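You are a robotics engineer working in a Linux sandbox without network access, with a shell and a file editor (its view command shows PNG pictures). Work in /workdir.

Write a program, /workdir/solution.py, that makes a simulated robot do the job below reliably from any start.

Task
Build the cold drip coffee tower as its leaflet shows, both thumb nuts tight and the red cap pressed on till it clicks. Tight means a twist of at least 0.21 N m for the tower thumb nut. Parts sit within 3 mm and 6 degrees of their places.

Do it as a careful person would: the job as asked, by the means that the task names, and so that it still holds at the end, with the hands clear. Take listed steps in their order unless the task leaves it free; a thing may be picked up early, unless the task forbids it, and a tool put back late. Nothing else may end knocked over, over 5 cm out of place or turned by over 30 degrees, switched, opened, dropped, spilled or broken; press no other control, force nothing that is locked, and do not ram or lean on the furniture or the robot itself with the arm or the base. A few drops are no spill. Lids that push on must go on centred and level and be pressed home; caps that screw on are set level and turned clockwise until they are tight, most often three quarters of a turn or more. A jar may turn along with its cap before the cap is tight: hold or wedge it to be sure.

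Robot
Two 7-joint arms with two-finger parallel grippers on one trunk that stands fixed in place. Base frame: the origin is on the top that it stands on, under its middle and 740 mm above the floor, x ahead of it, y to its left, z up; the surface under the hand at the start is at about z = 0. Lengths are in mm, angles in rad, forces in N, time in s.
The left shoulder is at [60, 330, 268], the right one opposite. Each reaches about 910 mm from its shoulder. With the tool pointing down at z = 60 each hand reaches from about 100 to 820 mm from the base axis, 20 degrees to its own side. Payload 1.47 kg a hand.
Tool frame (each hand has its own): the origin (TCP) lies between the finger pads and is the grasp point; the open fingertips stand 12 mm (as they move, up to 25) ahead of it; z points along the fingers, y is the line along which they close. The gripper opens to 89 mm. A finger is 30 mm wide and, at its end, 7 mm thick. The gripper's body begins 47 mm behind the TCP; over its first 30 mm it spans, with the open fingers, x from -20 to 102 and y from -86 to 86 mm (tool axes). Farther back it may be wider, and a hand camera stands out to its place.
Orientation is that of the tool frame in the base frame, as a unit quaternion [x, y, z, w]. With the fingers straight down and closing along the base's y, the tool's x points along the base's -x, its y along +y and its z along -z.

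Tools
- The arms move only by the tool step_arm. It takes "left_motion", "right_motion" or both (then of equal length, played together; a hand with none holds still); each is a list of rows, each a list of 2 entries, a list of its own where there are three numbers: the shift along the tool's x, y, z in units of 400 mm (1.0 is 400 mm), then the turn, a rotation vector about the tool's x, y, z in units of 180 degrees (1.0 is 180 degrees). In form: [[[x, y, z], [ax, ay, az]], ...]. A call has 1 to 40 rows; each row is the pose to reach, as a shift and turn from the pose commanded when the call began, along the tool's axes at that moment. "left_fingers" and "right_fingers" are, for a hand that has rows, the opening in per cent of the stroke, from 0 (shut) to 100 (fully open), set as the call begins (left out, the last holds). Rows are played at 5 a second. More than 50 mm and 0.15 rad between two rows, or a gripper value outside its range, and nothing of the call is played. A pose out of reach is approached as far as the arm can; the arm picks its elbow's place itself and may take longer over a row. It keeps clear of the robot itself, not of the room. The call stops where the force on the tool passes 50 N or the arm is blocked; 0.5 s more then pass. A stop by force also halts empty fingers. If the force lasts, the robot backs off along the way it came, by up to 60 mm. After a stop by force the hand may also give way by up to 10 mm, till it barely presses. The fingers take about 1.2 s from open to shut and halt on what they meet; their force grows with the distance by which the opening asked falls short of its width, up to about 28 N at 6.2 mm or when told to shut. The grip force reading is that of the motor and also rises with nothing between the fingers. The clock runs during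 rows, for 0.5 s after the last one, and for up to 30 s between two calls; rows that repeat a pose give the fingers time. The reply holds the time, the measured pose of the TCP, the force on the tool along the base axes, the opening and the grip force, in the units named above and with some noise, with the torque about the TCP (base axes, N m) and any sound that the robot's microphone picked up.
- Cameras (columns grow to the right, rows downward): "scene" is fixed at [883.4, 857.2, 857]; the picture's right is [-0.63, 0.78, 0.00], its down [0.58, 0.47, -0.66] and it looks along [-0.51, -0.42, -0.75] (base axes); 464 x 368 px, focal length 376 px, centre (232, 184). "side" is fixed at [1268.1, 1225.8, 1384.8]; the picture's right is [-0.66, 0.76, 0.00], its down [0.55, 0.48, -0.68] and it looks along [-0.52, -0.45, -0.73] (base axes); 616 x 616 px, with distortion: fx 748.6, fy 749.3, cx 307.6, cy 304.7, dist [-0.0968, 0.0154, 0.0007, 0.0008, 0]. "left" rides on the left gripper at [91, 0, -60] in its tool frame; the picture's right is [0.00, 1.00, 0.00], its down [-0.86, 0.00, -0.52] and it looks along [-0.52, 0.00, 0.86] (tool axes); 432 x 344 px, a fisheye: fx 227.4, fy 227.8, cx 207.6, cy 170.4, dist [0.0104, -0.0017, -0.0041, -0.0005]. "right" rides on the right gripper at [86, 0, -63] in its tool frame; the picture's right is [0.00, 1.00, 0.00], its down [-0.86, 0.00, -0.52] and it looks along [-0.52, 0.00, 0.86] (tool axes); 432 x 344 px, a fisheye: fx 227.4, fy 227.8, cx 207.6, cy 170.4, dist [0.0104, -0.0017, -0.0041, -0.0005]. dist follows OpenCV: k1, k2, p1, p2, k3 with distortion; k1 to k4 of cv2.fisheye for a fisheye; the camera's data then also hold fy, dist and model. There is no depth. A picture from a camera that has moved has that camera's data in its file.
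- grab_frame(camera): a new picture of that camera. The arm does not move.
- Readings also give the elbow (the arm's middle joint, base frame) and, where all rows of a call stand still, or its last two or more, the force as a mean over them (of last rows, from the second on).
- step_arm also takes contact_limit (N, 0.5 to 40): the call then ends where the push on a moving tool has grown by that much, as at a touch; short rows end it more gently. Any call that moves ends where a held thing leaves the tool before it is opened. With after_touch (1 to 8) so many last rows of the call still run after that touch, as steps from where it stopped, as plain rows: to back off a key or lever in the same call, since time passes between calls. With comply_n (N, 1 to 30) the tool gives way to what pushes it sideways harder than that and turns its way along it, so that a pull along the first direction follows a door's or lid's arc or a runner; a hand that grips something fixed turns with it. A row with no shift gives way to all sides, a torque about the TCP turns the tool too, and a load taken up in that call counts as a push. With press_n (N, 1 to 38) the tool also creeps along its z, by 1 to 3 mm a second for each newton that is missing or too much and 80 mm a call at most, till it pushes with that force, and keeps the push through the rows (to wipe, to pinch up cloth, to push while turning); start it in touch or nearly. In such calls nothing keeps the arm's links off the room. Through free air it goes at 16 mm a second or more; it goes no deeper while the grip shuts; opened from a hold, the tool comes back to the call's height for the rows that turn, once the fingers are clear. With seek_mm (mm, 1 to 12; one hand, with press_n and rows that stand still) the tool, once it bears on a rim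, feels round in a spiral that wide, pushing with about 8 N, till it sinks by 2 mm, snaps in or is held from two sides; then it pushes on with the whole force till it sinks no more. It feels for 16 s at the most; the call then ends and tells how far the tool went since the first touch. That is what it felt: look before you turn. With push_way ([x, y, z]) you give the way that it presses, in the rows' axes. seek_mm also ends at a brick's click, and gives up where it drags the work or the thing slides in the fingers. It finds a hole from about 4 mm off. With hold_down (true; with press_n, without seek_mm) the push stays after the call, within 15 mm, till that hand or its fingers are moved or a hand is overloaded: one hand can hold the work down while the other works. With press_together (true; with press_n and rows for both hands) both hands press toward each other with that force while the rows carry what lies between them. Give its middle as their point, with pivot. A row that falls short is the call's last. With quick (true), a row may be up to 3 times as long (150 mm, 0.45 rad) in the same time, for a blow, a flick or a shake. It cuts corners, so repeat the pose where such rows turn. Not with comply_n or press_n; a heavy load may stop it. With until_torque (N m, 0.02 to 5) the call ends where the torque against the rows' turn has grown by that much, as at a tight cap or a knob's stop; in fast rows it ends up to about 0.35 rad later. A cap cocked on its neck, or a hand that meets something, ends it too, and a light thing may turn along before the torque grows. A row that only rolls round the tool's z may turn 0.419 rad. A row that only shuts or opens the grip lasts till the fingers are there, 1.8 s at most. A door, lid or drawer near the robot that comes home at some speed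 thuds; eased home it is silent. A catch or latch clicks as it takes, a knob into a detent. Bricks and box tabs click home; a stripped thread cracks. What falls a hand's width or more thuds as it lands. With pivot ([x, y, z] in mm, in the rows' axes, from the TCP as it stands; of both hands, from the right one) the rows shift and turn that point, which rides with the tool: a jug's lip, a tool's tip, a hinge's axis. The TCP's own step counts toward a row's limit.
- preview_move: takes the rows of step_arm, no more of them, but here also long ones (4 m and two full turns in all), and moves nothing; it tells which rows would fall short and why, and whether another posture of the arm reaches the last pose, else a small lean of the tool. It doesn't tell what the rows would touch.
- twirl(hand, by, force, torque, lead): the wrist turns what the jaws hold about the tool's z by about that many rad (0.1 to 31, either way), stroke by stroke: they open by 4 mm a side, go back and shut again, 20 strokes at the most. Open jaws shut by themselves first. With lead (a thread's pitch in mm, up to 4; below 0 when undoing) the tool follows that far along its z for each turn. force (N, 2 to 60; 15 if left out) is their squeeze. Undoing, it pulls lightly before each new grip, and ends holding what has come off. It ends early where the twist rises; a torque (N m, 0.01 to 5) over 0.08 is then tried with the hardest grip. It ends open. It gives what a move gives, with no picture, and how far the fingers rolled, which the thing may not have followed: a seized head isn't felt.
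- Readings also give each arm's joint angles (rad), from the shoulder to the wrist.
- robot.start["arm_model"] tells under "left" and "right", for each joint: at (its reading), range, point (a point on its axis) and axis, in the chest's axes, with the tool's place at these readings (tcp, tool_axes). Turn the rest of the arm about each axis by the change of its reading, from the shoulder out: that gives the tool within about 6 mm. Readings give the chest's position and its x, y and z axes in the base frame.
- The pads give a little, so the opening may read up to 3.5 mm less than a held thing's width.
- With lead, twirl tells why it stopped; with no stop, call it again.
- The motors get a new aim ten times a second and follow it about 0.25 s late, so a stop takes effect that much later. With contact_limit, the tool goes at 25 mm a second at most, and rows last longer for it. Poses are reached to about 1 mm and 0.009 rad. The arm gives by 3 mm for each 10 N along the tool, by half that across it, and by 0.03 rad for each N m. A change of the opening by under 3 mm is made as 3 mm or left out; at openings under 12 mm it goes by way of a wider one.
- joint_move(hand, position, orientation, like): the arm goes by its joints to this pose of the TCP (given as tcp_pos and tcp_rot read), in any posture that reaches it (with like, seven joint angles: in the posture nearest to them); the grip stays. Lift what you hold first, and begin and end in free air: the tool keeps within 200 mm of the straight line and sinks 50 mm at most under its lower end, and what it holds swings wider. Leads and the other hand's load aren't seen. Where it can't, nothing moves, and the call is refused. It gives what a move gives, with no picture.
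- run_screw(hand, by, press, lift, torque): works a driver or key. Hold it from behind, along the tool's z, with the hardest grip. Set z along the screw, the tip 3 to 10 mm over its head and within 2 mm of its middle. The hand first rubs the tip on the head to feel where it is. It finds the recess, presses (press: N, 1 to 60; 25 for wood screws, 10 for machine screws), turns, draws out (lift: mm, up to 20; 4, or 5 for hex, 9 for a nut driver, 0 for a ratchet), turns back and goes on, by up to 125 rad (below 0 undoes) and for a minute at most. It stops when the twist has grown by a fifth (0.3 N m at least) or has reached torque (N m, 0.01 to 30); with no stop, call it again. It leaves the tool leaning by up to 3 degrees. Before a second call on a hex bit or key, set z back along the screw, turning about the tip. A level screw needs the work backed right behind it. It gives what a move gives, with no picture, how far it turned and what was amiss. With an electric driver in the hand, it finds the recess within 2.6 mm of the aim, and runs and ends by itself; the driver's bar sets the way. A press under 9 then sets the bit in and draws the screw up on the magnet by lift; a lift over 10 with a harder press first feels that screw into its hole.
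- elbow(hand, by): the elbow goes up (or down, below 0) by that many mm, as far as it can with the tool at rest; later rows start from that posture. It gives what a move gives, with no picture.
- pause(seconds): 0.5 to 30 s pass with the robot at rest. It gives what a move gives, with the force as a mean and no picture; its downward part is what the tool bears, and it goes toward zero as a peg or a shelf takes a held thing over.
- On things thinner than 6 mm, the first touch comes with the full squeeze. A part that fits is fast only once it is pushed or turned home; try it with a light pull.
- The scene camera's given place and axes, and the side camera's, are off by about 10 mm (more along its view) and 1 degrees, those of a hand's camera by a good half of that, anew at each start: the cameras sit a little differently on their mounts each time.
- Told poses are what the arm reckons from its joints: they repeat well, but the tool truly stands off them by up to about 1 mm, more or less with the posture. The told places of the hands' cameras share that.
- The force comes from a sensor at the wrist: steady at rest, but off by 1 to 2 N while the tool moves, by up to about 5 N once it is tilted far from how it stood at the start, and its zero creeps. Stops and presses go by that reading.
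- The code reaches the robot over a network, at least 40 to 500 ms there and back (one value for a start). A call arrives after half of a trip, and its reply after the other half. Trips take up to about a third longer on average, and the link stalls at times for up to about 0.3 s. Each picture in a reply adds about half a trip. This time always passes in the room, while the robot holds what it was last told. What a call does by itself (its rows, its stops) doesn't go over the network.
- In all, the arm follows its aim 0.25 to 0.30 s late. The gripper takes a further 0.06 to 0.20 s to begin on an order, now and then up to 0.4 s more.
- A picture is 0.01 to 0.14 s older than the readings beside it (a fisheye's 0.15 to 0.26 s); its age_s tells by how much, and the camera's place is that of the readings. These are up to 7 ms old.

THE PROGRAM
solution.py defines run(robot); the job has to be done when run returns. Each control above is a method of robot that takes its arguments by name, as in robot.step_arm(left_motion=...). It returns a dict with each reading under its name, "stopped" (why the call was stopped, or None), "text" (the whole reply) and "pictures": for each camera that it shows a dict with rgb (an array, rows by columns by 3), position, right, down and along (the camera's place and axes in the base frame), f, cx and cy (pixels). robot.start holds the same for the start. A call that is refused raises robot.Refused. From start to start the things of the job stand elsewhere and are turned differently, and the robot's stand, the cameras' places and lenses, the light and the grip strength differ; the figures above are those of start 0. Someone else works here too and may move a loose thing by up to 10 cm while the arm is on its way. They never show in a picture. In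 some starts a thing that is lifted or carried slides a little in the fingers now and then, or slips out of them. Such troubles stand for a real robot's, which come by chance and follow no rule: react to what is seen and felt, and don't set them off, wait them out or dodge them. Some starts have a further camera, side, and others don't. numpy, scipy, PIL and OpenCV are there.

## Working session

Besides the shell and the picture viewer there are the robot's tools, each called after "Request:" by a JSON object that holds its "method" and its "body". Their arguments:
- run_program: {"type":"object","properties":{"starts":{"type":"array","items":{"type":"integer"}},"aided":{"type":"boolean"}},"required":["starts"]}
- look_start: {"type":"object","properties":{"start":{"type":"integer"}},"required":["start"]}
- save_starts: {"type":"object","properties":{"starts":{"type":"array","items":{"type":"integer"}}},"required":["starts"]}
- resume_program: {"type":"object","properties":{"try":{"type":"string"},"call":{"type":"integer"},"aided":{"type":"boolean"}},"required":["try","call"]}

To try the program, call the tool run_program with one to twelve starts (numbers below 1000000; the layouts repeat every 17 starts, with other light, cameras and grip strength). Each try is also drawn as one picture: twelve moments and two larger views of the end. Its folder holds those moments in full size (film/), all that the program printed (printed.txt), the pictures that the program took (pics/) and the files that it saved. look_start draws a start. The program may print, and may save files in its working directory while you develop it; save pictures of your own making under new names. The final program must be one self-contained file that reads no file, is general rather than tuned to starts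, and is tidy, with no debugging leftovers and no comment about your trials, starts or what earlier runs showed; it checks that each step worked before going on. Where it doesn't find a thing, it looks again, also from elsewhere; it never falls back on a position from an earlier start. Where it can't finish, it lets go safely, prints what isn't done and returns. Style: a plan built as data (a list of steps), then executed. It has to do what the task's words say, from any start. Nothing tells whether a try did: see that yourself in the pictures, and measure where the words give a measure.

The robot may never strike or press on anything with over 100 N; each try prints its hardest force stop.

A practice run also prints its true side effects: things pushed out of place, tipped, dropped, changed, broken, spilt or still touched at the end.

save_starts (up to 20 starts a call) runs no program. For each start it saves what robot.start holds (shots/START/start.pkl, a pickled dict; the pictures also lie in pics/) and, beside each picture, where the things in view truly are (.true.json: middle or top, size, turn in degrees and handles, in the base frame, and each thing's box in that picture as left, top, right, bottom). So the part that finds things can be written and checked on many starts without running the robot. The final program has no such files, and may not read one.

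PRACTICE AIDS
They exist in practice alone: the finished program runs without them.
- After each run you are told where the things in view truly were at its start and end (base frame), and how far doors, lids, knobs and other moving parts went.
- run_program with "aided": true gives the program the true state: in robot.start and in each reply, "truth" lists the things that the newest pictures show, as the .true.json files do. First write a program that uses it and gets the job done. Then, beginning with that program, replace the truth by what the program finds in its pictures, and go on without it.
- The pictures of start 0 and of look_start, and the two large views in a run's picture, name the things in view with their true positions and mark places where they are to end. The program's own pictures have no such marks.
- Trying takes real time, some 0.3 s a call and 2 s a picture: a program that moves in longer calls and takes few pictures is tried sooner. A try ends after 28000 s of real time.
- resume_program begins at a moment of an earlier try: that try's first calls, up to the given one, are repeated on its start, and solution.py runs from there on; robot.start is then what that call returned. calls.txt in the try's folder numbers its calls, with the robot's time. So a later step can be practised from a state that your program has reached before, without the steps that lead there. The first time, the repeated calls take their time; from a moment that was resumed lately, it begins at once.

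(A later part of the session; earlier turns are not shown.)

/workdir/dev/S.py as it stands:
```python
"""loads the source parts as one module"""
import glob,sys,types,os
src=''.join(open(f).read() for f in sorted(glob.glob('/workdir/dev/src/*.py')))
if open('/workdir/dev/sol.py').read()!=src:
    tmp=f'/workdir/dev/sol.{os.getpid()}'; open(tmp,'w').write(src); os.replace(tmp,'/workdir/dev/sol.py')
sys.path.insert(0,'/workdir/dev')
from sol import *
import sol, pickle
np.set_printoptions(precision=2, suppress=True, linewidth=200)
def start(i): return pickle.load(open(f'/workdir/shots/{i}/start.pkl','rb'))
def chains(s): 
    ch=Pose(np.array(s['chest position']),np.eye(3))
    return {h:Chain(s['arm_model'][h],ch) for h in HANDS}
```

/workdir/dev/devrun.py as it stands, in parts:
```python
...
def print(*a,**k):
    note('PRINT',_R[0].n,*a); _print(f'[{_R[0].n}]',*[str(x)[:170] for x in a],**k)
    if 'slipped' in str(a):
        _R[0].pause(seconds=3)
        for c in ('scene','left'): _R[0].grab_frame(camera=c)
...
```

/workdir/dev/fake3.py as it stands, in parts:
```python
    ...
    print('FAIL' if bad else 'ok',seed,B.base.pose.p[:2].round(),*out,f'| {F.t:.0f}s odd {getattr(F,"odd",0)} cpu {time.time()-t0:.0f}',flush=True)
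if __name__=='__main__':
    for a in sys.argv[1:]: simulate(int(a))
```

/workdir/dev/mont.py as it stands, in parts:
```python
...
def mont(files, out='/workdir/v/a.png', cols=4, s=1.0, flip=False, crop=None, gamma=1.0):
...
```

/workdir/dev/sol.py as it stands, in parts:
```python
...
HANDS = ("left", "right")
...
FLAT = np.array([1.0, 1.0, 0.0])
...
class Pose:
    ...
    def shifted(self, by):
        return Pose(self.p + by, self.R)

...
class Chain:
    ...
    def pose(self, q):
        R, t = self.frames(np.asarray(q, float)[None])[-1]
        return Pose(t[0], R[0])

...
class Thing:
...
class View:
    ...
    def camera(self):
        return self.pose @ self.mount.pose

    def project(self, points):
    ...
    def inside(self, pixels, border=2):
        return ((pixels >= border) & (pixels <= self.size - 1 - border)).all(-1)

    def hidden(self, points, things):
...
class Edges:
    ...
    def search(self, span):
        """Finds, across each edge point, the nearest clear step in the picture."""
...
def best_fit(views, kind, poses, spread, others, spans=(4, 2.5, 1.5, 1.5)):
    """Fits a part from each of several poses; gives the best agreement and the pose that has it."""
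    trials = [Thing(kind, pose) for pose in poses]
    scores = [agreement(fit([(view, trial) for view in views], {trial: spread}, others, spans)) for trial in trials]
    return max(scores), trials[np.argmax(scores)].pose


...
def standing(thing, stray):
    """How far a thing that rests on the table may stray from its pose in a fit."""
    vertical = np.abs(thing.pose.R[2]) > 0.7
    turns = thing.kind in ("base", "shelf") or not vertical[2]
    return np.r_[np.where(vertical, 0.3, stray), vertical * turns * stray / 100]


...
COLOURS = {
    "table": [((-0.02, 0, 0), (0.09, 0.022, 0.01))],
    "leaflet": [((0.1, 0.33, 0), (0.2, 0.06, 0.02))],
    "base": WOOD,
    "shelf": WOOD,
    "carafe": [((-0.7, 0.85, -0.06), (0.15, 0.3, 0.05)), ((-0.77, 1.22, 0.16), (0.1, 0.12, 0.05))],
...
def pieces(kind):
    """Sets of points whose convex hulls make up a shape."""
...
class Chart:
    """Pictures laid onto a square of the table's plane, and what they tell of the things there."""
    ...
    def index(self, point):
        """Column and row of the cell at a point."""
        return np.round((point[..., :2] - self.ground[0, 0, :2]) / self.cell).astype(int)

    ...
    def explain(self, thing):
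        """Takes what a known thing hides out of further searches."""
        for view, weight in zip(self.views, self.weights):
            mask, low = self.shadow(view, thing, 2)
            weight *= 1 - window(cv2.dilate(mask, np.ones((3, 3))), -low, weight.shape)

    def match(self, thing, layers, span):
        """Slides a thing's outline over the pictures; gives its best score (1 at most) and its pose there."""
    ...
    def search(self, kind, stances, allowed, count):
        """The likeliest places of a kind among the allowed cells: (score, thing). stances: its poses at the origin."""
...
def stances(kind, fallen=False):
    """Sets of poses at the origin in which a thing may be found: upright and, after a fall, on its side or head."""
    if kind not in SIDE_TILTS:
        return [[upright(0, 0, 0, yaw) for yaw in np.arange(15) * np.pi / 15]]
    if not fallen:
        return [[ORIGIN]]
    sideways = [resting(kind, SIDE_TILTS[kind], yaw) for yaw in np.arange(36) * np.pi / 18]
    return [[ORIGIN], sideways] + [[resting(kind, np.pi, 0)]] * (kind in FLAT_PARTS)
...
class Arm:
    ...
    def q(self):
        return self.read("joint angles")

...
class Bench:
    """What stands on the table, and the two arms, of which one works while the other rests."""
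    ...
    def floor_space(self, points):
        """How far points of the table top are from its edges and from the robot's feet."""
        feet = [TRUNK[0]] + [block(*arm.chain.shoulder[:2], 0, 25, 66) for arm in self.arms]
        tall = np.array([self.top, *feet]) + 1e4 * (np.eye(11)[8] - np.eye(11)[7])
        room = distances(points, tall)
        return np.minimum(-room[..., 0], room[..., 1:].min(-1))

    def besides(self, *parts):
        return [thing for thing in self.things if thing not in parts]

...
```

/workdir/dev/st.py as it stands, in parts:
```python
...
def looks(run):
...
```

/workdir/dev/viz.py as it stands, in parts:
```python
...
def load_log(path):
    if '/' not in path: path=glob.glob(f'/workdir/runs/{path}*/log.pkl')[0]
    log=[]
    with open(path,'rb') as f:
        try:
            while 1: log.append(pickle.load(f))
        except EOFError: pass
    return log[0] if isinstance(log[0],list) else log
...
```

```bash
cd /workdir; for s in 206 207 231 233 245 247; do echo "#### $s"; grep -v "confirm\|sight_load\|carry" runs/032_start$s/notes.txt | cut -c1-190; done | head -190
```

```text
#### 206
== 32 91.7 sieve False
  laid 59
   89 examine sieve far [270.7  10.1  19.6] 103.13240312354819 near [268.5   8.7  19.6] 103 dir 47 True true [([274.0, 13.0, 13.0], 142.0, 103)]
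   147 examine sieve far [250.    3.3  31.8] 0.0 near [250.2   2.5  31.8] 0 dir 169 True true [([250.0, 2.0, 32.0], -85.0, 0)]
  STOOD 147 [250.2   2.5  31.8] [([250.0, 2.0, 32.0], -85.0, 0)]
== 147 363.8 valve False
  laid 168
   193 examine valve far [299.8  82.7  14.3] 97.97578296737078 near [298.6  83.5  14. ] 98 dir -76 True true [([304.0, 82.0, 9.0], 22.0, 98)]
   239 examine valve far [300.  100.   44.1] 0.0 near [299.8 100.8  44. ] 0 dir 89 True true [([300.0, 101.0, 44.0], 45.0, 0)]
  STOOD 239 [299.8 100.8  44. ] [([300.0, 101.0, 44.0], 45.0, 0)]
== 239 581.4 cap False
  LAY FAILED AttributeError("'NoneType' object has no attribute 'arm'")
== 239 581.4 jar False
  laid 266
   287 examine jar far [462.1 484.9  29.3] 90.0 near [463.4 485.7  28.9] 90 dir -34 True true [([461.0, 487.0, 29.0], 56.0, 90)]
   326 examine jar far [450.  500.   34.1] 0.0 near [450.1 500.6  34.2] 0 dir 149 True true [([450.0, 500.0, 34.0], 150.0, 0)]
  STOOD 326 [450.1 500.6  34.2] [([450.0, 500.0, 34.0], 150.0, 0)]
== 326 773.9 carafe False
  laid 345
   366 examine carafe far [458.4 341.3  28.9] 90.0 near [458.7 343.5  28.7] 90 dir -30 True true [([459.0, 342.0, 29.0], -120.0, 90)]
   407 examine carafe far [450.  350.   33.2] 0.0 near [450.6 350.1  32.8] 0 dir 152 True true [([450.0, 350.0, 33.0], 165.0, 0)]
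  STOOD 407 [450.6 350.1  32.8] [([450.0, 350.0, 33.0], 165.0, 0)]
== 407 945.6 lid True
  laid 422
   446 examine lid far [397.3 659.4   7.8] 0.0 near [398.3 658.6   7.4] 0 dir -147 True true [([398.0, 658.0, 8.0], -153.0, 0)]
  STOOD 446 [398.3 658.6   7.4] [([398.0, 658.0, 8.0], -153.0, 0)]
== 446 1023.6 spreader True
  LAY FAILED Trouble('the left hand did not get where it was sent (blocked, the left forearm leant on something, up to 5 N)')
== 464 1073.4 cap True
  LAY FAILED AttributeError("'NoneType' object has no attribute 'arm'")
== 464 1073.4 nut True
  LAY FAILED AttributeError("'NoneType' object has no attribute 'arm'")
#### 207
== 33 78.3 sieve False
  laid 50
   119 examine sieve far [ 223.3 -153.1   19.6] 103.13240312354819 near [ 226.3 -151.2   19.2] 103 dir -15 True true [([228.0, -158.0, 13.0], 20.0, 103)]
   177 examine sieve far [ 200.  -150.    31.8] 0.0 near [ 200.7 -150.2   31.7] 0 dir -42 True true [([200.0, -150.0, 32.0], -25.0, 0)]
  STOOD 177 [ 200.7 -150.2   31.7] [([200.0, -150.0, 32.0], -25.0, 0)]
== 177 340.9 valve False
  laid 193
   214 examine valve far [609.8 461.4  14.3] 97.97578296737078 near [609.3 460.5  14.1] 98 dir 47 True true [([614.0, 464.0, 9.0], 136.0, 98)]
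   254 examine valve far [600.  450.   44.1] 0.0 near [599.8 449.6  44.1] 0 dir -44 True true [([600.0, 449.0, 44.0], 152.0, 0)]
  STOOD 254 [599.8 449.6  44.1] [([600.0, 449.0, 44.0], 152.0, 0)]
== 254 487.3 cap False
  LAY FAILED AttributeError("'NoneType' object has no attribute 'arm'")
== 254 487.3 jar False
  laid 270
   290 examine jar far [621.5 352.5  29.3] 90.0 near [622.6 350.7  28. ] 90 dir -17 True true [([621.0, 353.0, 28.0], -107.0, 90)]
   327 examine jar far [597.7 347.2  29.3] 90.0 near [598.1 347.9  28.3] 90 dir -132 True true [([601.0, 349.0, 28.0], 138.0, 90)]
   366 examine jar far [600.  350.   34.1] 0.0 near [600.5 349.   34.1] 0 dir -133 True true [([600.0, 349.0, 34.0], -15.0, 0)]
  STOOD 366 [600.5 349.   34.1] [([600.0, 349.0, 34.0], -15.0, 0)]
== 366 698.4 carafe False
  laid 385
   416 examine carafe far [234.8  -3.6  28.9] 90.0 near [235.2  -3.2  28.8] 90 dir 146 True true [([235.0, -2.0, 29.0], -124.0, 90)]
   466 examine carafe far [250.    0.   33.2] 0.0 near [250.1  -0.2  33. ] 0 dir -170 True true [([250.0, 0.0, 33.0], -85.0, 0)]
  STOOD 466 [250.1  -0.2  33. ] [([250.0, 0.0, 33.0], -85.0, 0)]
== 466 884.3 lid True
  LAY FAILED Slip('the lid slipped out of the fingers')
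== 483 917.8 spreader True
  laid 503
   531 examine spreader far [302.5 -31.4   7.5] 0.0 near [303.9 -33.3   7.4] 0 dir -100 True true [([304.0, -33.0, 8.0], -71.0, 0)]
  STOOD 531 [303.9 -33.3   7.4] [([304.0, -33.0, 8.0], -71.0, 0)]
== 531 1007.3 cap True
  LAY FAILED AttributeError("'NoneType' object has no attribute 'arm'")
== 531 1007.3 nut True
  LAY FAILED AttributeError("'NoneType' object has no attribute 'arm'")
#### 231
== 33 77.3 sieve False
  laid 49
   93 examine sieve far [-22.8  44.5  19.6] 103.13240312354819 near [12.1 18.6 20. ] 103 dir -151 True true [([325.0, -485.0, 13.0], -115.0, 103)]
  TROUBLE 93 no arm can stand the sieve up
  TROUBLE 93 no arm can stand the sieve up
  TROUBLE 93 no arm can stand the sieve up
== 93 183.7 valve False
  laid 114
   139 examine valve far [ 276.  -514.6   44.1] 0.0 near [ 305.8 -504.4   14.2] 98 dir 29 True true [([299.0, -502.0, 39.0], 126.0, 48)]
  TROUBLE 151 the right hand did not get where it was sent (stopped in row 3 (right hand): the force on the tool changed by as much as was asked; the commanded pose now lies on the row's lin
   177 examine valve far [ 276.5 -516.5   44.1] 0.0 near [ 306.3 -504.1   14.2] 98 dir 28 True true [([299.0, -501.0, 39.0], 126.0, 48)]
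  TROUBLE 190 the right hand did not get where it was sent (stopped in row 3 (right hand): the force on the tool changed by as much as was asked; the commanded pose now lies on the row's lin
   212 examine valve far [ 275.9 -516.5   44.1] 0.0 near [ 305.2 -504.6   14.2] 98 dir 28 True true [([299.0, -501.0, 39.0], 126.0, 49)]
  TROUBLE 220 the right hand did not get where it was sent (stopped in row 4 (right hand): the force on the tool changed by as much as was asked; the commanded pose now lies on the row's lin
== 220 442.2 cap False
  LAY FAILED AttributeError("'NoneType' object has no attribute 'arm'")
== 220 442.2 jar False
  laid 253
   283 examine jar far [315.  206.8  29.3] 90.0 near [317.7 207.4  28.9] 90 dir 17 True true [([316.0, 205.0, 29.0], -73.0, 90)]
   325 examine jar far [300.  600.   34.1] 0.0 near [300.  599.1  34.3] 0 dir -87 True true [([300.0, 599.0, 34.0], -105.0, 0)]
  STOOD 325 [300.  599.1  34.3] [([300.0, 599.0, 34.0], -105.0, 0)]
== 325 641.0 carafe False
  laid 345
   366 examine carafe far [ 341.  -192.    28.9] 90.0 near [ 340.7 -193.9   29. ] 90 dir 122 True true [([339.0, -195.0, 29.0], 32.0, 90)]
   380 examine valve far [ 275.5 -553.5   14.3] 97.97578296737078 near [ 276.4 -515.2   44.1] 0 dir 118 False true [([299.0, -501.0, 39.0], 126.0, 49)]
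   432 examine carafe far [ 350.  -200.    33.2] 0.0 near [ 349.4 -199.5   33.3] 0 dir 117 True true [([348.0, -200.0, 33.0], -19.0, 0)]
   448 examine valve far [ 274.1 -523.4   44.1] 0.0 near [ 304.9 -504.5   14. ] 98 dir 28 True true [([299.0, -501.0, 39.0], 126.0, 49)]
  STOOD 448 [ 349.4 -199.5   33.3] [([348.0, -200.0, 33.0], -19.0, 0)]
== 448 860.2 lid True
  laid 468
   489 examine lid far [198.5 583.8   7.8] 0.0 near [198.1 584.5   7.5] 0 dir -50 True true [([198.0, 584.0, 8.0], 92.0, 0)]
  STOOD 489 [198.1 584.5   7.5] [([198.0, 584.0, 8.0], 92.0, 0)]
== 489 927.3 spreader True
  LAY FAILED Trouble('the left hand did not get where it was sent (out of reach)')
== 509 971.9 cap True
  LAY FAILED AttributeError("'NoneType' object has no attribute 'arm'")
== 509 971.9 nut True
  LAY FAILED AttributeError("'NoneType' object has no attribute 'arm'")
#### 233
== 32 79.5 sieve False
  laid 54
   134 examine sieve far [-286.3  740.6   31.8] 0.0 near [-261.9  730.4   19.8] 103 dir -20 False true [([377.0, 9.0, 13.0], -74.0, 103)]
   178 examine sieve far [ 32.5 285.   19.6] 103.13240312354819 near [ 35.3 284.1  19.2] 103 dir 158 True true [([377.0, 9.0, 13.0], -74.0, 103)]
  TROUBLE 178 no arm can stand the sieve up
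  TROUBLE 178 no arm can stand the sieve up
  TROUBLE 178 no arm can stand the sieve up
== 178 350.7 valve False
  laid 205
   226 examine valve far [347.2  84.7  14.3] 97.97578296737078 near [350.2  83.9  14.1] 98 dir -92 True true [([348.0, 84.0, 9.0], 5.0, 98)]
   271 examine valve far [350.  100.   44.1] 0.0 near [349.9 100.5  44.1] 0 dir 111 True true [([350.0, 101.0, 44.0], 150.0, 0)]
  STOOD 271 [349.9 100.5  44.1] [([350.0, 101.0, 44.0], 150.0, 0)]
== 271 528.8 cap False
  LAY FAILED AttributeError("'NoneType' object has no attribute 'arm'")
== 271 528.8 jar False
  laid 300
   328 examine jar far [295.7  28.9  29.3] 90.0 near [295.1  30.9  29. ] 90 dir 28 True true [([293.0, 28.0, 29.0], -63.0, 90)]
   372 examine jar far [300.    0.   34.1] 0.0 near [299.6  -0.2  34.1] 0 dir 114 True true [([300.0, 0.0, 34.0], -159.0, 0)]
  STOOD 372 [299.6  -0.2  34.1] [([300.0, 0.0, 34.0], -159.0, 0)]
== 372 723.6 carafe False
  laid 389
   419 examine carafe far [ 162.5 -146.8   28.9] 90.0 near [ 163.6 -146.5   29.3] 90 dir 17 True true [([164.0, -144.0, 29.0], -73.0, 90)]
   466 examine carafe far [ 150.  -150.    33.2] 0.0 near [ 149.7 -149.5   33.2] 0 dir -165 True true [([150.0, -149.0, 33.0], 119.0, 0)]
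  STOOD 466 [ 149.7 -149.5   33.2] [([150.0, -149.0, 33.0], 119.0, 0)]
== 466 900.7 lid True
  laid 487
   509 examine lid far [130.4 762.8   7.8] 180.0 near [127.7 762.8   8.1] 180 dir -25 True true [([128.0, 762.0, 8.0], -127.0, 180)]
   549 examine lid far [ 98.  802.6  28.9] 90.0 near [ 96.9 801.7  28.6] 90 dir -166 True true [([97.0, 802.0, 29.0], 104.0, 90)]
   590 examine lid far [100.  800.    7.8] 0.0 near [100.2 800.7   7.6] 0 dir 102 True true [([100.0, 800.0, 8.0], 91.0, 0)]
  STOOD 590 [100.2 800.7   7.6] [([100.0, 800.0, 8.0], 91.0, 0)]
== 590 1117.2 spreader True
  LAY FAILED Slip('the spreader slipped out of the fingers')
== 607 1151.3 cap True
  LAY FAILED AttributeError("'NoneType' object has no attribute 'arm'")
== 607 1151.3 nut True
  LAY FAILED AttributeError("'NoneType' object has no attribute 'arm'")
#### 245
== 32 82.8 sieve False
  laid 48
   93 examine sieve far [332.7  20.9  19.6] 103.13240312354819 near [333.2  21.6  19.3] 103 dir 134 True true [([329.0, 27.0, 13.0], 27.0, 103)]
   137 examine sieve far [350.    0.   31.8] 0.0 near [350.1  -0.7  31.7] 0 dir 76 True true [([351.0, -1.0, 32.0], 57.0, 0)]
  STOOD 137 [350.1  -0.7  31.7] [([351.0, -1.0, 32.0], 57.0, 0)]
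== 137 301.9 valve False
  laid 161
   182 examine valve far [389.4 190.9  14.3] 97.97578296737078 near [388.6 188.8  13.9] 98 dir -116 True true [([384.0, 187.0, 9.0], -22.0, 98)]
   222 examine valve far [400.  200.   44.1] 0.0 near [400.  199.   44.1] 0 dir -99 True true [([400.0, 199.0, 44.0], 153.0, 0)]
  STOOD 222 [400.  199.   44.1] [([400.0, 199.0, 44.0], 153.0, 0)]
== 222 476.8 cap False
  LAY FAILED AttributeError("'NoneType' object has no attribute 'arm'")
== 222 476.8 jar False
  laid 242
   263 examine jar far [417.6 400.4  29.3] 90.0 near [419.8 399.4  28.4] 90 dir -13 True true [([419.0, 402.0, 29.0], -103.0, 90)]
   305 examine jar far [400.  400.   34.1] 0.0 near [401.  400.1  33.6] 0 dir 4 True true [([402.0, 401.0, 34.0], 47.0, 0)]
  STOOD 305 [401.  400.1  33.6] [([402.0, 401.0, 34.0], 47.0, 0)]
== 305 646.5 carafe False
  laid 325
   362 examine carafe far [261.8 194.2  28.9] 90.0 near [263.1 195.   28.9] 90 dir -28 True true [([263.0, 194.0, 29.0], 62.0, 90)]
   430 examine carafe far [250.  200.   33.2] 0.0 near [251.2 199.   33.3] 0 dir 129 True true [([251.0, 199.0, 33.0], -77.0, 0)]
  STOOD 430 [251.2 199.   33.3] [([251.0, 199.0, 33.0], -77.0, 0)]
== 430 885.1 lid True
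  LAY FAILED Trouble('the left hand did not get where it was sent (out of reach)')
== 451 928.7 spreader True
  laid 468
   490 examine spreader far [174.4 192.6   7.5] 180.0 near [175.  191.2   7.1] 0 dir -50 True true [([176.0, 190.0, 8.0], 10.0, 0)]
   498 examine lid far [450.5 157.9  28.9] 90.0 near [455.5 164.8   7.6] 0 dir -37 True true [([456.0, 165.0, 8.0], 178.0, 0)]
  STOOD 498 [175.  191.2   7.1] [([176.0, 190.0, 8.0], 10.0, 0)]
== 498 1010.7 cap True
  LAY FAILED AttributeError("'NoneType' object has no attribute 'arm'")
== 498 1010.7 nut True
  LAY FAILED AttributeError("'NoneType' object has no attribute 'arm'")
#### 247
== 30 76.7 sieve False
  laid 46
   94 examine sieve far [403.9 126.7  19.6] 103.13240312354819 near [402.8 124.2  19.8] 103 dir -105 True true [([397.0, 121.0, 13.0], 15.0, 103)]
   143 examine sieve far [400.  150.   31.8] 0.0 near [400.7 150.2  31.8] 0 dir -91 True true [([401.0, 150.0, 32.0], 133.0, 0)]
  STOOD 143 [400.7 150.2  31.8] [([401.0, 150.0, 32.0], 133.0, 0)]
== 143 284.0 valve False
  laid 158
   179 examine valve far [459.7 604.4  14.3] 97.97578296737078 near [459.3 605.   14.3] 98 dir 31 True true [([462.0, 610.0, 9.0], 124.0, 98)]
   232 examine valve far [450.  600.   44.1] 0.0 near [450.  599.4  44. ] 0 dir 18 True true [([450.0, 600.0, 44.0], 70.0, 0)]
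  STOOD 232 [450.  599.4  44. ] [([450.0, 600.0, 44.0], 70.0, 0)]
== 232 451.9 cap False
  LAY FAILED AttributeError("'NoneType' object has no attribute 'arm'")
```

```bash
cd /workdir/dev && cat st.py viz.py mont.py rebuild.py | head -120; python - <<'E'
from viz import *
for s in (206,207,231,233,245,247):
    log=load_log(f'/workdir/runs/032_start{s}/log.pkl')
    for k,(n,kw,r) in enumerate(log):
        if r.get('stopped') and ('50' in r['stopped'] or 'passed' in r['stopped']) and 'as much as' not in r['stopped']: print(s,k,n,[a for a in kw if 'motion' not in a],r['stopped'][:110])
E
```

```text
"""state at a look: st(run, n) -> view, things"""
from viz import *
_c={}
def looks(run):
    if run not in _c:
        L=[]
        with open(glob.glob(f'/workdir/runs/{run}*/looks.pkl')[0],'rb') as f:
            try:
                while 1: L.append(pickle.load(f))
            except EOFError: pass
        _c.clear(); _c[run]=(L,log_views(run))
    return _c[run]
def state(run,k,which=-1):
    """the view of call k with the bench's state last dumped at or before it"""
    L,(V,M,log)=looks(run); d=[l for l in L if l['n']<=k][which]; v=[v for v in V if v.k==k][0]
    a=d['arms'][HANDS.index(v.hand)]; v.mount.pose=Pose(*a['mount']); v.mount.paint=a['paint']
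    T=lambda key:[Thing(n,Pose(*p)) for n,p in d[key]]
    tower,loose=T('tower'),T('loose'); load=loose[a['load']] if a['load'] is not None else None
    if load: load.pose=v.pose@Pose(*a['hold'])
    return v,tower,loose,load,d
from S import *
import glob
from mont import mont
def show(edges,k=4,pad=10,box=None,gamma=0.75,label=''):
    if not isinstance(edges,list): edges=[edges]
    v=edges[0].view; P=np.vstack([e.pixels() for e in edges])
    lo=np.maximum(P.min(0)-pad,0).astype(int); hi=np.minimum(P.max(0)+pad,v.size).astype(int)
    if box: k=min(box/(hi-lo))
    im=(255*(v.rgb[lo[1]:hi[1],lo[0]:hi[0],::-1]/255)**gamma).astype(np.uint8); im=cv2.resize(im,None,fx=k,fy=k,interpolation=cv2.INTER_CUBIC)
    for e in edges:
        for p,o in zip(e.pixels(),e.sorts): cv2.circle(im,tuple((((p-lo+.5)*k-.5)*16).astype(int)),16,[(255,0,255),(0,255,0),(0,0,255)][o],-1,cv2.LINE_AA,4)
    cv2.putText(im,label,(3,14),0,0.5,(0,255,255))
    return im
def truth_things(T):
    return [Thing(t['name'].split()[-1],upright(*t['centre'][:2],t['foot_top_z'][0],np.radians(t['yaw']))) for t in T if 'leaflet' not in t['name']]
def tool_of(r,h): return Pose(np.array(r[h+'_tcp_pos']),Rotation.from_quat(r[h+'_tcp_rot']).as_matrix())
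def load_log(path):
    if '/' not in path: path=glob.glob(f'/workdir/runs/{path}*/log.pkl')[0]
    log=[]
    with open(path,'rb') as f:
        try:
            while 1: log.append(pickle.load(f))
        except EOFError: pass
    return log[0] if isinstance(log[0],list) else log
def log_views(path):
    log=load_log(path); out=[]; last=None; s=log[0][2]; M={h:Mount(*[tool_of(s,h).inv()@told_pose(s['pictures'][h])]*2) for h in HANDS}
    for h in HANDS: M[h].home=M[h].pose
    for k,(n,kw,r) in enumerate(log):
        if 'left_tcp_pos' in r: last=r
        if n=='grab_frame' and kw['camera'] in HANDS:
            h=kw['camera']
            v=View(r['pictures'][h],M[h],tool_of(last,h),last[h+'_opening']); v.tool=v.pose; v.hand=h; v.truth=r.get('truth'); v.k=k; v.reading=last; out.append(v)
    return out,M,log
def survey(i):
    """views (hand + fixed) and true things of survey run i (0..16)"""
    n=102+i; V,M,log=log_views(glob.glob(f'/workdir/runs/01[78]_start{n}/log.pkl')[0])
    for nme,kw,r in log:
        if nme=='grab_frame' and kw['camera'] not in HANDS:
            p=r['pictures'][kw['camera']]; v=View(p,Mount(*[told_pose(p)]*2)); v.hand=kw['camera']; v.truth=r['truth']; V.append(v)
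    T={}
    for nme,kw,r in log:
        for t in r.get('truth',[]): T.setdefault((t['name'],round(t['centre'][0]/25),round(t['centre'][1]/25)) if t['name'] in('tower shelf','brass post sleeve','tower thumb nut') else t['name'],t)
    U=[]
    for t in T.values():
        if not any(u['name']==t['name'] and np.linalg.norm(np.subtract(u['centre'],t['centre']))<10 for u in U): U.append(t)
    leaf=[t for t in U if 'leaflet' in t['name']]
    return V,truth_things(U),(leaf[0] if leaf else None),log
import cv2, numpy as np, sys
def mont(files, out='/workdir/v/a.png', cols=4, s=1.0, flip=False, crop=None, gamma=1.0):
    ims=[]
    for f in files:
        im=cv2.imread(f) if isinstance(f,str) else f
        if flip: im=im[::-1,::-1]
        if crop: im=im[crop[1]:crop[3],crop[0]:crop[2]]
        if gamma!=1: im=(255*(im/255.)**gamma).astype(np.uint8)
        im=cv2.resize(im,None,fx=s,fy=s,interpolation=cv2.INTER_CUBIC)
        if isinstance(f,str): cv2.putText(im,f.split('/')[-1][:-4],(4,14),0,0.5,(0,255,255),1)
        ims.append(im)
    h=max(i.shape[0] for i in ims); w=max(i.shape[1] for i in ims)
    ims=[np.pad(i,((0,h-i.shape[0]),(0,w-i.shape[1]),(0,0))) for i in ims]
    while len(ims)%cols: ims.append(np.zeros_like(ims[0]))
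    cv2.imwrite(out,np.vstack([np.hstack(ims[k:k+cols]) for k in range(0,len(ims),cols)]))
"""a Builder on the kinematic stand-in, with the state that a run had at a call"""
from fake import *
from st import looks
def rebuild(run,k):
    L,(V,M,log)=looks(run); d=[l for l in L if l['n']<=k][-1]; F=Fake(0); F.start=log[0][2]; F.ch=chains(F.start)
    r=[r for n,kw,r in log[:k+1] if 'left_tcp_pos' in r][-1]; F.q={h:np.array(r[h+'_joint angles']) for h in HANDS}; F.open={h:r[h+'_opening'] for h in HANDS}
    b=Builder(F); B=b.bench; B.link.call('pause',seconds=0)
    T=lambda key:[Thing(n,Pose(*p)) for n,p in d[key]]
    B.tower,B.loose,B.furniture,B.top,B.room,B.missing=T('tower'),T('loose'),T('furniture'),d['top'],d['room'],d['missing']
    for arm,a in zip(B.arms,d['arms']):
        arm.aim=arm.tool; arm.rest=a['rest']; arm.mount.pose=Pose(*a['mount']); arm.mount.paint=a['paint']
        if a['load'] is not None: arm.load=B.loose[a['load']]; arm.hold=Pose(*a['hold'])
    return F,b,B,b.hands
207 501 step_arm [] stopped in row 4 (right hand): the force on the tool passed its limit at 50 N (the readings are from after the
231 466 step_arm [] stopped in row 4 (left hand): the force on the tool passed its limit at 50 N (the readings are from after the 
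233 485 step_arm [] stopped in row 4 (left hand): the force on the tool passed its limit at 50 N (the readings are from after the 
247 422 step_arm [] stopped in row 4 (left hand): the force on the tool passed its limit at 50 N (the readings are from after the 
```

```bash
cd /workdir/dev && cat > sv.py <<'E'
from st import *
def true_pose(t,kind):
    """pose of a lying part from its truth entry is not given in full; the centre only"""
    return np.array(t['centre'],float)
ims=[]
for s,k0 in ((206,59),(207,50),(231,49),(233,54),(245,48),(247,46)):
    L,(V,M,log)=looks(f'032_start{s}'); n=0
    for v in V:
        if v.k<k0: continue
        T=[t for t in v.truth if 'sieve' in t['name']]
        if not T or T[0]['tilt']<50: continue
        d=[l for l in L][0]; a=d['arms'][HANDS.index(v.hand)]; v.mount.pose=Pose(*a['mount'])
        c=np.array(T[0]['centre'],float); px=v.project(c[None])[0]
        if not v.inside(px[None],15)[0] or v.hidden(c[None],[])[0]: continue
        r=int(55*227/np.linalg.norm(c-v.camera.p))+4
        im=cv2.getRectSubPix(v.rgb[...,::-1].astype(np.uint8),(2*r,2*r),tuple(map(float,px))); im=cv2.resize(im,(160,160),interpolation=cv2.INTER_CUBIC)
        cv2.putText(im,f'{s}:{v.k} {np.linalg.norm(c-v.camera.p):.0f}',(3,12),0,0.4,(0,255,255)); ims.append(im); n+=1
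        if n==8: break
    while len(ims)%8: ims.append(ims[-1]*0)
mont(ims,cols=8)
E
python sv.py
```

```text
(no output)
```

View /workdir/v/a.png

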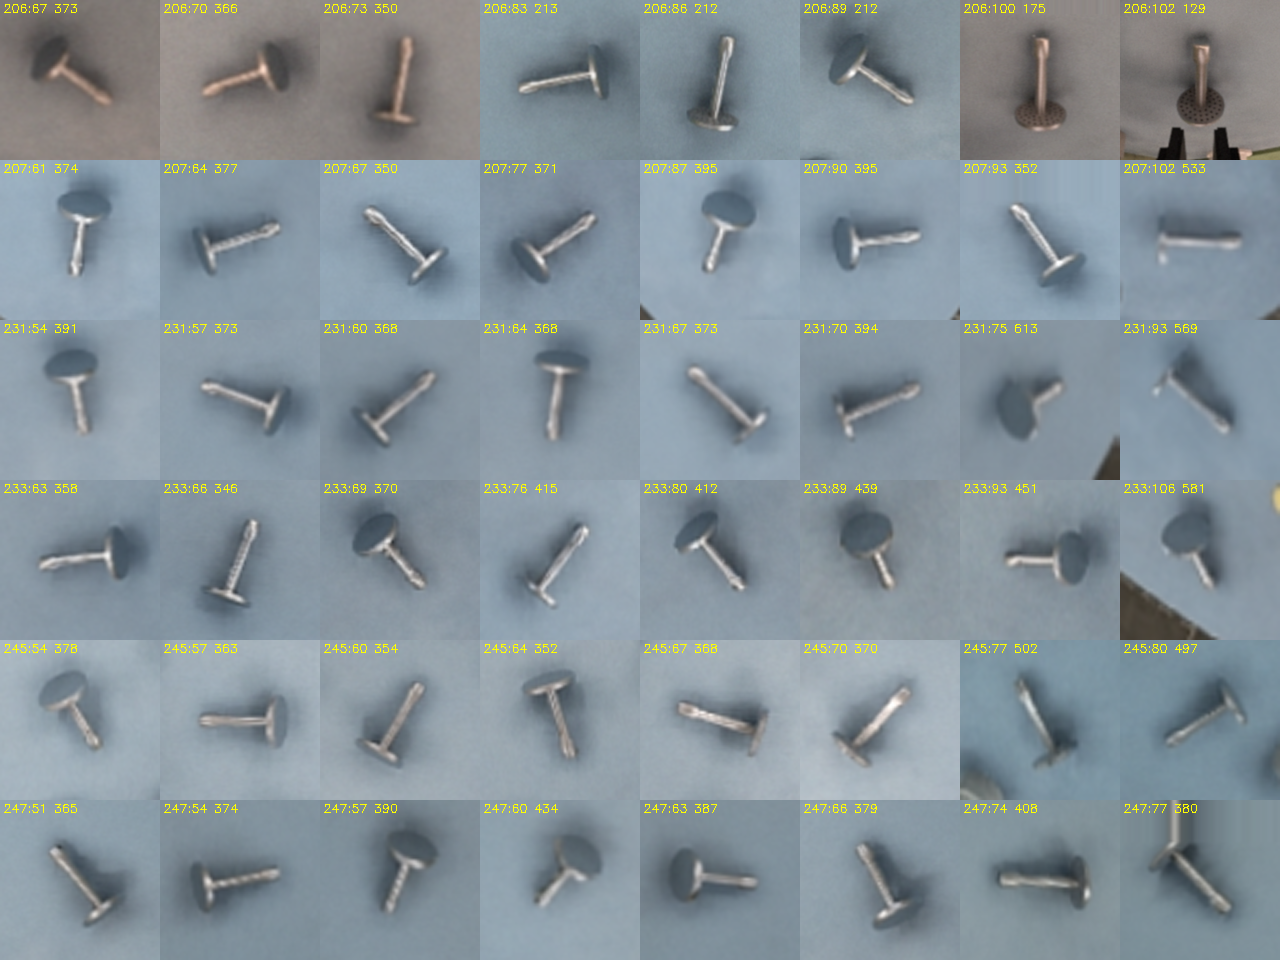

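```bash
cd /workdir/dev && cat S.py && cat > sv2.py <<'E'
from st import *
import S
def groups(run,k0,k1):
    L,(V,M,log)=looks(run); G=[]
    for v in V:
        if not k0<=v.k<=k1: continue
        d=L[0]; a=d['arms'][HANDS.index(v.hand)]; v.mount.pose=Pose(*a['mount']); v.mount.paint=a['paint']
        if G and G[-1][0].hand==v.hand and np.linalg.norm(G[-1][0].pose.p-v.pose.p)<5: G[-1].append(v)
        else: G.append([v])
    return L,G
def bench_of(d,run):
    L,(V,M,log)=looks(run)
    class R: start=log[0][2]
    B=Bench(R); T=lambda key:[Thing(n,Pose(*p)) for n,p in d[key]]
    B.tower,B.loose,B.furniture,B.top,B.room=T('tower'),[t for t in T('loose') if t.kind!='sieve'],T('furniture'),d['top'],d['room']; B.missing=['sieve']
    return B
RUNS=(('032_start206',60,89),('032_start207',51,119),('032_start231',50,93),('032_start233',55,178),('032_start245',49,93),('032_start247',47,94))
if __name__=='__main__':
  if len(sys.argv)>1: COLOURS['sieve']=eval(sys.argv[1])
  for run,k0,k1 in RUNS:
    L,G=groups(run,k0,k1); B=bench_of(L[0],run); true=[np.array(t['centre'],float) for g in G for v in g for t in v.truth if 'sieve' in t['name']][-1]; out=[]
    for g in G:
        if g[0].pose.p[2]<250: continue
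        ch=Chart(g,g[0].pose.p*FLAT,330,3.3)
        for t in B.things: ch.explain(t)
        al=B.floor_space(ch.ground)>0
        tr=[x for poses in stances('sieve',True) for x in ch.search('sieve',poses,al,2)]
        mid=lambda t:t.pose(np.vstack(pieces('sieve'))).mean(0)
        good=[s for s,t in tr if np.linalg.norm((mid(t)-true)[:2])<30]; bad=[s for s,t in tr if np.linalg.norm((mid(t)-true)[:2])>=30]
        out.append(f"{np.linalg.norm((g[0].pose.p-true)[:2]):.0f}mm {max(good,default=-1):.2f}/{max(bad,default=-1):.2f}")
    print(run[-3:],' | '.join(out))
E
python sv2.py; echo; python sv2.py "[((-0.05, 0.17, -0.02), (0.12, 0.03, 0.01)),((-0.45,0,0),(0.1,0.03,0.012))]"
```

```text
"""loads the source parts as one module"""
import glob,sys,types,os
src=''.join(open(f).read() for f in sorted(glob.glob('/workdir/dev/src/*.py')))
if open('/workdir/dev/sol.py').read()!=src:
    tmp=f'/workdir/dev/sol.{os.getpid()}'; open(tmp,'w').write(src); os.replace(tmp,'/workdir/dev/sol.py')
sys.path.insert(0,'/workdir/dev')
from sol import *
import sol, pickle
np.set_printoptions(precision=2, suppress=True, linewidth=200)
def start(i): return pickle.load(open(f'/workdir/shots/{i}/start.pkl','rb'))
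def chains(s): 
    ch=Pose(np.array(s['chest position']),np.eye(3))
    return {h:Chain(s['arm_model'][h],ch) for h in HANDS}
206 55mm 0.50/0.42
207 72mm -1.00/0.31 | 109mm -1.00/0.33 | 124mm -1.00/0.35 | 321mm 0.66/0.34
231 58mm -1.00/0.16 | 64mm -1.00/0.21 | 475mm -1.00/0.31 | 417mm -1.00/0.48
233 58mm 0.39/0.39 | 176mm -1.00/0.20 | 217mm -0.24/0.24 | 425mm -1.00/0.31 | 425mm -1.00/0.40 | 455mm -1.00/0.17 | 730mm -1.00/0.34 | 690mm -1.00/0.14 | 791mm -1.00/0.07 | 57mm 0.36/0.50
245 63mm 0.13/-0.00 | 49mm -0.09/0.35 | 300mm 0.58/0.08
247 58mm 0.34/0.29 | 147mm 0.15/0.27 | 203mm 0.56/-0.08

206 55mm 0.67/0.39
207 72mm 0.48/0.28 | 109mm 0.65/0.33 | 124mm 0.63/0.33 | 321mm 0.64/0.29
231 58mm 0.61/0.12 | 64mm 0.64/0.10 | 475mm -1.00/0.27 | 417mm -1.00/0.43
233 58mm 0.66/-1.00 | 176mm 0.58/0.20 | 217mm 0.63/0.33 | 425mm -1.00/0.36 | 425mm -1.00/0.40 | 455mm -1.00/0.16 | 730mm -1.00/0.36 | 690mm -1.00/0.06 | 791mm -1.00/0.22 | 57mm 0.67/-1.00
245 63mm 0.57/0.00 | 49mm 0.66/0.26 | 300mm 0.64/0.12
247 58mm 0.66/-1.00 | 147mm 0.71/0.27 | 203mm 0.62/-1.00
```

```bash
cd /workdir/dev && cat > sv3.py <<'E'
from sv2 import *
def examine(B,part,views):
    middle, others = part.pose(np.vstack(pieces(part.kind))).mean(0) * FLAT, B.besides(part)
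    chart = Chart(views, middle, 150, 2)
    for thing in others: chart.explain(thing)
    layers, verdicts = chart.layers(part.kind), []
    for poses in stances(part.kind, fallen=True):
        matches = sorted((chart.match(Thing(part.kind, pose.shifted(middle)), layers, 30) for pose in poses), key=lambda match: -match[0])
        for score, pose in matches[:4]:
            borne, pose = best_fit(views, part.kind, [pose], standing(Thing(part.kind, pose), 10), others, (6, 4, 2.5, 1.5))
            verdicts.append((borne + 0.5 * score + 0.02 * (pose.tilt < 0.1), score, borne, pose))
    return max(verdicts, key=lambda verdict: verdict[0])
if len(sys.argv)>1: COLOURS['sieve']=eval(sys.argv[1])
for s in (206,207,231,233,245,247):
    run=f'032_start{s}'; L,G=groups(run,0,9999)
    for i,d in enumerate(L):
        if d['tag']!='examine' or (len(sys.argv)>1 and d['part'][0]!='sieve'): continue
        kind,p,R=d['part']; B=bench_of(d,run); B.loose=[Thing(n,Pose(*q)) for n,q in d['loose'] if np.linalg.norm(q[0]-p)>1e-6]
        g=[g for g in G if g[0].k>d['n']][0]
        _,score,borne,pose=examine(B,Thing(kind,Pose(p,R)),g)
        print(s,d['n'],kind,len(g),'z',round(g[0].pose.p[2]),'at',pose.p.round(),'tilt',round(np.degrees(pose.tilt)),f'chart {score:.2f} edges {borne:.2f} floor {B.floor_space(pose(np.vstack(pieces(kind))).mean(0)[None])[0]:.0f}')
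E
python sv3.py; echo; python sv3.py "[((-0.05, 0.17, -0.02), (0.12, 0.03, 0.01)),((-0.45,0,0),(0.1,0.03,0.012))]"
```

```text
206 73 sieve 3 z 140 at [253.  -9.  20.] tilt 103 chart 0.36 edges 0.31 floor 217
206 131 sieve 3 z 140 at [250.   3.   0.] tilt 0 chart 0.89 edges 0.47 floor 196
206 183 valve 3 z 140 at [293. 124.  15.] tilt 98 chart 0.79 edges 0.45 floor 261
206 228 valve 3 z 140 at [300. 101.  -0.] tilt 0 chart 0.89 edges 0.63 floor 262
206 277 jar 3 z 140 at [433. 507.  29.] tilt 90 chart 0.86 edges 0.42 floor 142
206 316 jar 3 z 141 at [450. 501.   0.] tilt 0 chart 0.90 edges 0.31 floor 136
206 356 carafe 3 z 140 at [431. 359.  29.] tilt 90 chart 0.75 edges 0.50 floor 114
206 397 carafe 3 z 141 at [451. 350.  -0.] tilt 0 chart 0.94 edges 0.55 floor 135
206 436 lid 3 z 140 at [398. 659.  -0.] tilt 0 chart 0.92 edges 0.65 floor 188
207 108 sieve 3 z 141 at [ 199. -150.   20.] tilt 103 chart 0.40 edges 0.31 floor 120
207 160 sieve 3 z 140 at [ 201. -150.   -0.] tilt 0 chart 0.90 edges 0.49 floor 142
207 205 valve 3 z 140 at [584. 432.  15.] tilt 98 chart 0.84 edges 0.43 floor 284
207 245 valve 3 z 140 at [600. 450.  -0.] tilt 0 chart 0.93 edges 0.65 floor 284
207 281 jar 3 z 140 at [589. 363.  28.] tilt 90 chart 0.83 edges 0.39 floor 217
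207 318 jar 3 z 140 at [623. 375.  28.] tilt 90 chart 0.84 edges 0.38 floor 214
207 357 jar 3 z 140 at [601. 349.   0.] tilt 0 chart 0.89 edges 0.41 floor 211
207 401 carafe 3 z 140 at [262. -20.  29.] tilt 90 chart 0.75 edges 0.56 floor 165
207 451 carafe 3 z 140 at [250.  -0.  -0.] tilt 0 chart 0.94 edges 0.61 floor 197
207 519 spreader 3 z 140 at [304. -33.  -0.] tilt 0 chart 0.93 edges 0.61 floor 151
231 93 sieve 1 z 202 at [31. 26. 21.] tilt 103 chart 0.55 edges 0.28 floor -17
231 129 valve 3 z 140 at [ 270. -520.   15.] tilt 98 chart 0.43 edges 0.29 floor 192
231 167 valve 3 z 140 at [ 270. -519.   15.] tilt 98 chart 0.45 edges 0.31 floor 193
231 202 valve 3 z 140 at [ 269. -520.   15.] tilt 98 chart 0.43 edges 0.29 floor 192
231 267 jar 3 z 140 at [284. 195.  29.] tilt 90 chart 0.84 edges 0.40 floor 193
231 316 jar 3 z 140 at [300. 599.   0.] tilt 0 chart 0.88 edges 0.38 floor 181
231 356 carafe 3 z 140 at [ 357. -221.   29.] tilt 90 chart 0.76 edges 0.50 floor 162
231 366 valve 3 z 140 at [ 276. -515.    0.] tilt 0 chart 0.24 edges 0.19 floor 185
231 422 carafe 3 z 140 at [ 349. -200.    0.] tilt 0 chart 0.93 edges 0.58 floor 141
231 432 valve 3 z 140 at [ 269. -520.   15.] tilt 98 chart 0.36 edges 0.29 floor 192
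231 480 lid 3 z 140 at [198. 585.  -0.] tilt 0 chart 0.92 edges 0.75 floor 195
233 134 sieve 3 z 300 at [-288.  719.   23.] tilt 103 chart -0.01 edges 0.25 floor 0
233 166 sieve 1 z 200 at [-18. 336.  20.] tilt 103 chart 0.34 edges 0.33 floor -4
233 217 valve 3 z 140 at [350. 127.  15.] tilt 98 chart 0.87 edges 0.50 floor 135
233 262 valve 3 z 140 at [350. 101.   0.] tilt 0 chart 0.92 edges 0.68 floor 134
233 312 jar 3 z 140 at [264.  13.  29.] tilt 90 chart 0.79 edges 0.41 floor 207
233 362 jar 3 z 140 at [300.  -0.   0.] tilt 0 chart 0.85 edges 0.43 floor 182
233 406 carafe 2 z 140 at [ 132. -154.   29.] tilt 90 chart 0.74 edges 0.54 floor 159
233 456 carafe 3 z 140 at [ 150. -149.    0.] tilt 0 chart 0.92 edges 0.60 floor 136
233 498 lid 3 z 141 at [128. 763.  16.] tilt 180 chart 0.79 edges 0.57 floor 217
233 539 lid 3 z 140 at [105. 804.  29.] tilt 90 chart 0.67 edges 0.63 floor 177
233 580 lid 3 z 140 at [100. 801.  -0.] tilt 0 chart 0.92 edges 0.73 floor 179
245 83 sieve 3 z 140 at [350.   4.  20.] tilt 103 chart 0.27 edges 0.34 floor 168
245 126 sieve 3 z 140 at [350.  -1.  -0.] tilt 0 chart 0.89 edges 0.49 floor 136
245 172 valve 3 z 141 at [403. 225.  15.] tilt 98 chart 0.84 edges 0.53 floor 251
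245 212 valve 3 z 140 at [400. 199.  -0.] tilt 0 chart 0.92 edges 0.65 floor 242
245 253 jar 3 z 140 at [386. 409.  28.] tilt 90 chart 0.82 edges 0.39 floor 283
245 295 jar 3 z 140 at [401. 400.  -0.] tilt 0 chart 0.87 edges 0.43 floor 284
245 340 carafe 3 z 140 at [235. 209.  29.] tilt 90 chart 0.78 edges 0.52 floor 196
245 416 carafe 2 z 140 at [251. 199.   0.] tilt 0 chart 0.93 edges 0.62 floor 168
245 480 spreader 3 z 140 at [175. 191.  -0.] tilt 0 chart 0.82 edges 0.56 floor 115
245 490 lid 2 z 140 at [455. 165.  -0.] tilt 0 chart 0.78 edges 0.75 floor 178
247 80 sieve 3 z 140 at [404. 152.  20.] tilt 103 chart 0.31 edges 0.36 floor 194
247 133 sieve 3 z 141 at [401. 150.  -0.] tilt 0 chart 0.91 edges 0.49 floor 190
247 170 valve 3 z 140 at [425. 588.  15.] tilt 98 chart 0.92 edges 0.40 floor 147
247 222 valve 3 z 140 at [450. 599.  -0.] tilt 0 chart 0.92 edges 0.67 floor 143
247 259 jar 3 z 140 at [347. 636.  29.] tilt 90 chart 0.85 edges 0.41 floor 247
247 301 jar 3 z 140 at [350. 651.  -0.] tilt 0 chart 0.89 edges 0.36 floor 242
247 346 carafe 3 z 140 at [427. 312.  29.] tilt 90 chart 0.75 edges 0.53 floor 139
247 395 carafe 3 z 140 at [450. 300.   0.] tilt 0 chart 0.94 edges 0.61 floor 140
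247 436 lid 3 z 140 at [429. 490.  -0.] tilt 0 chart 0.92 edges 0.69 floor 162

206 73 sieve 3 z 140 at [253.  -9.  20.] tilt 103 chart 0.68 edges 0.31 floor 217
206 131 sieve 3 z 140 at [250.   3.   0.] tilt 0 chart 0.91 edges 0.47 floor 196
207 108 sieve 3 z 141 at [ 199. -150.   20.] tilt 103 chart 0.60 edges 0.31 floor 120
207 160 sieve 3 z 140 at [ 201. -150.   -0.] tilt 0 chart 0.93 edges 0.49 floor 142
231 93 sieve 1 z 202 at [31. 26. 21.] tilt 103 chart 0.54 edges 0.29 floor -18
233 134 sieve 3 z 300 at [-291.  717.   21.] tilt 103 chart 0.02 edges 0.26 floor -2
233 166 sieve 1 z 200 at [ 85. 255.  20.] tilt 103 chart 0.29 edges 0.29 floor -0
245 83 sieve 3 z 140 at [350.   4.  20.] tilt 103 chart 0.56 edges 0.36 floor 168
245 126 sieve 3 z 140 at [350.  -1.  -0.] tilt 0 chart 0.93 edges 0.49 floor 136
247 80 sieve 3 z 140 at [404. 152.  20.] tilt 103 chart 0.51 edges 0.36 floor 194
247 133 sieve 3 z 141 at [401. 150.  -0.] tilt 0 chart 0.94 edges 0.49 floor 190
```

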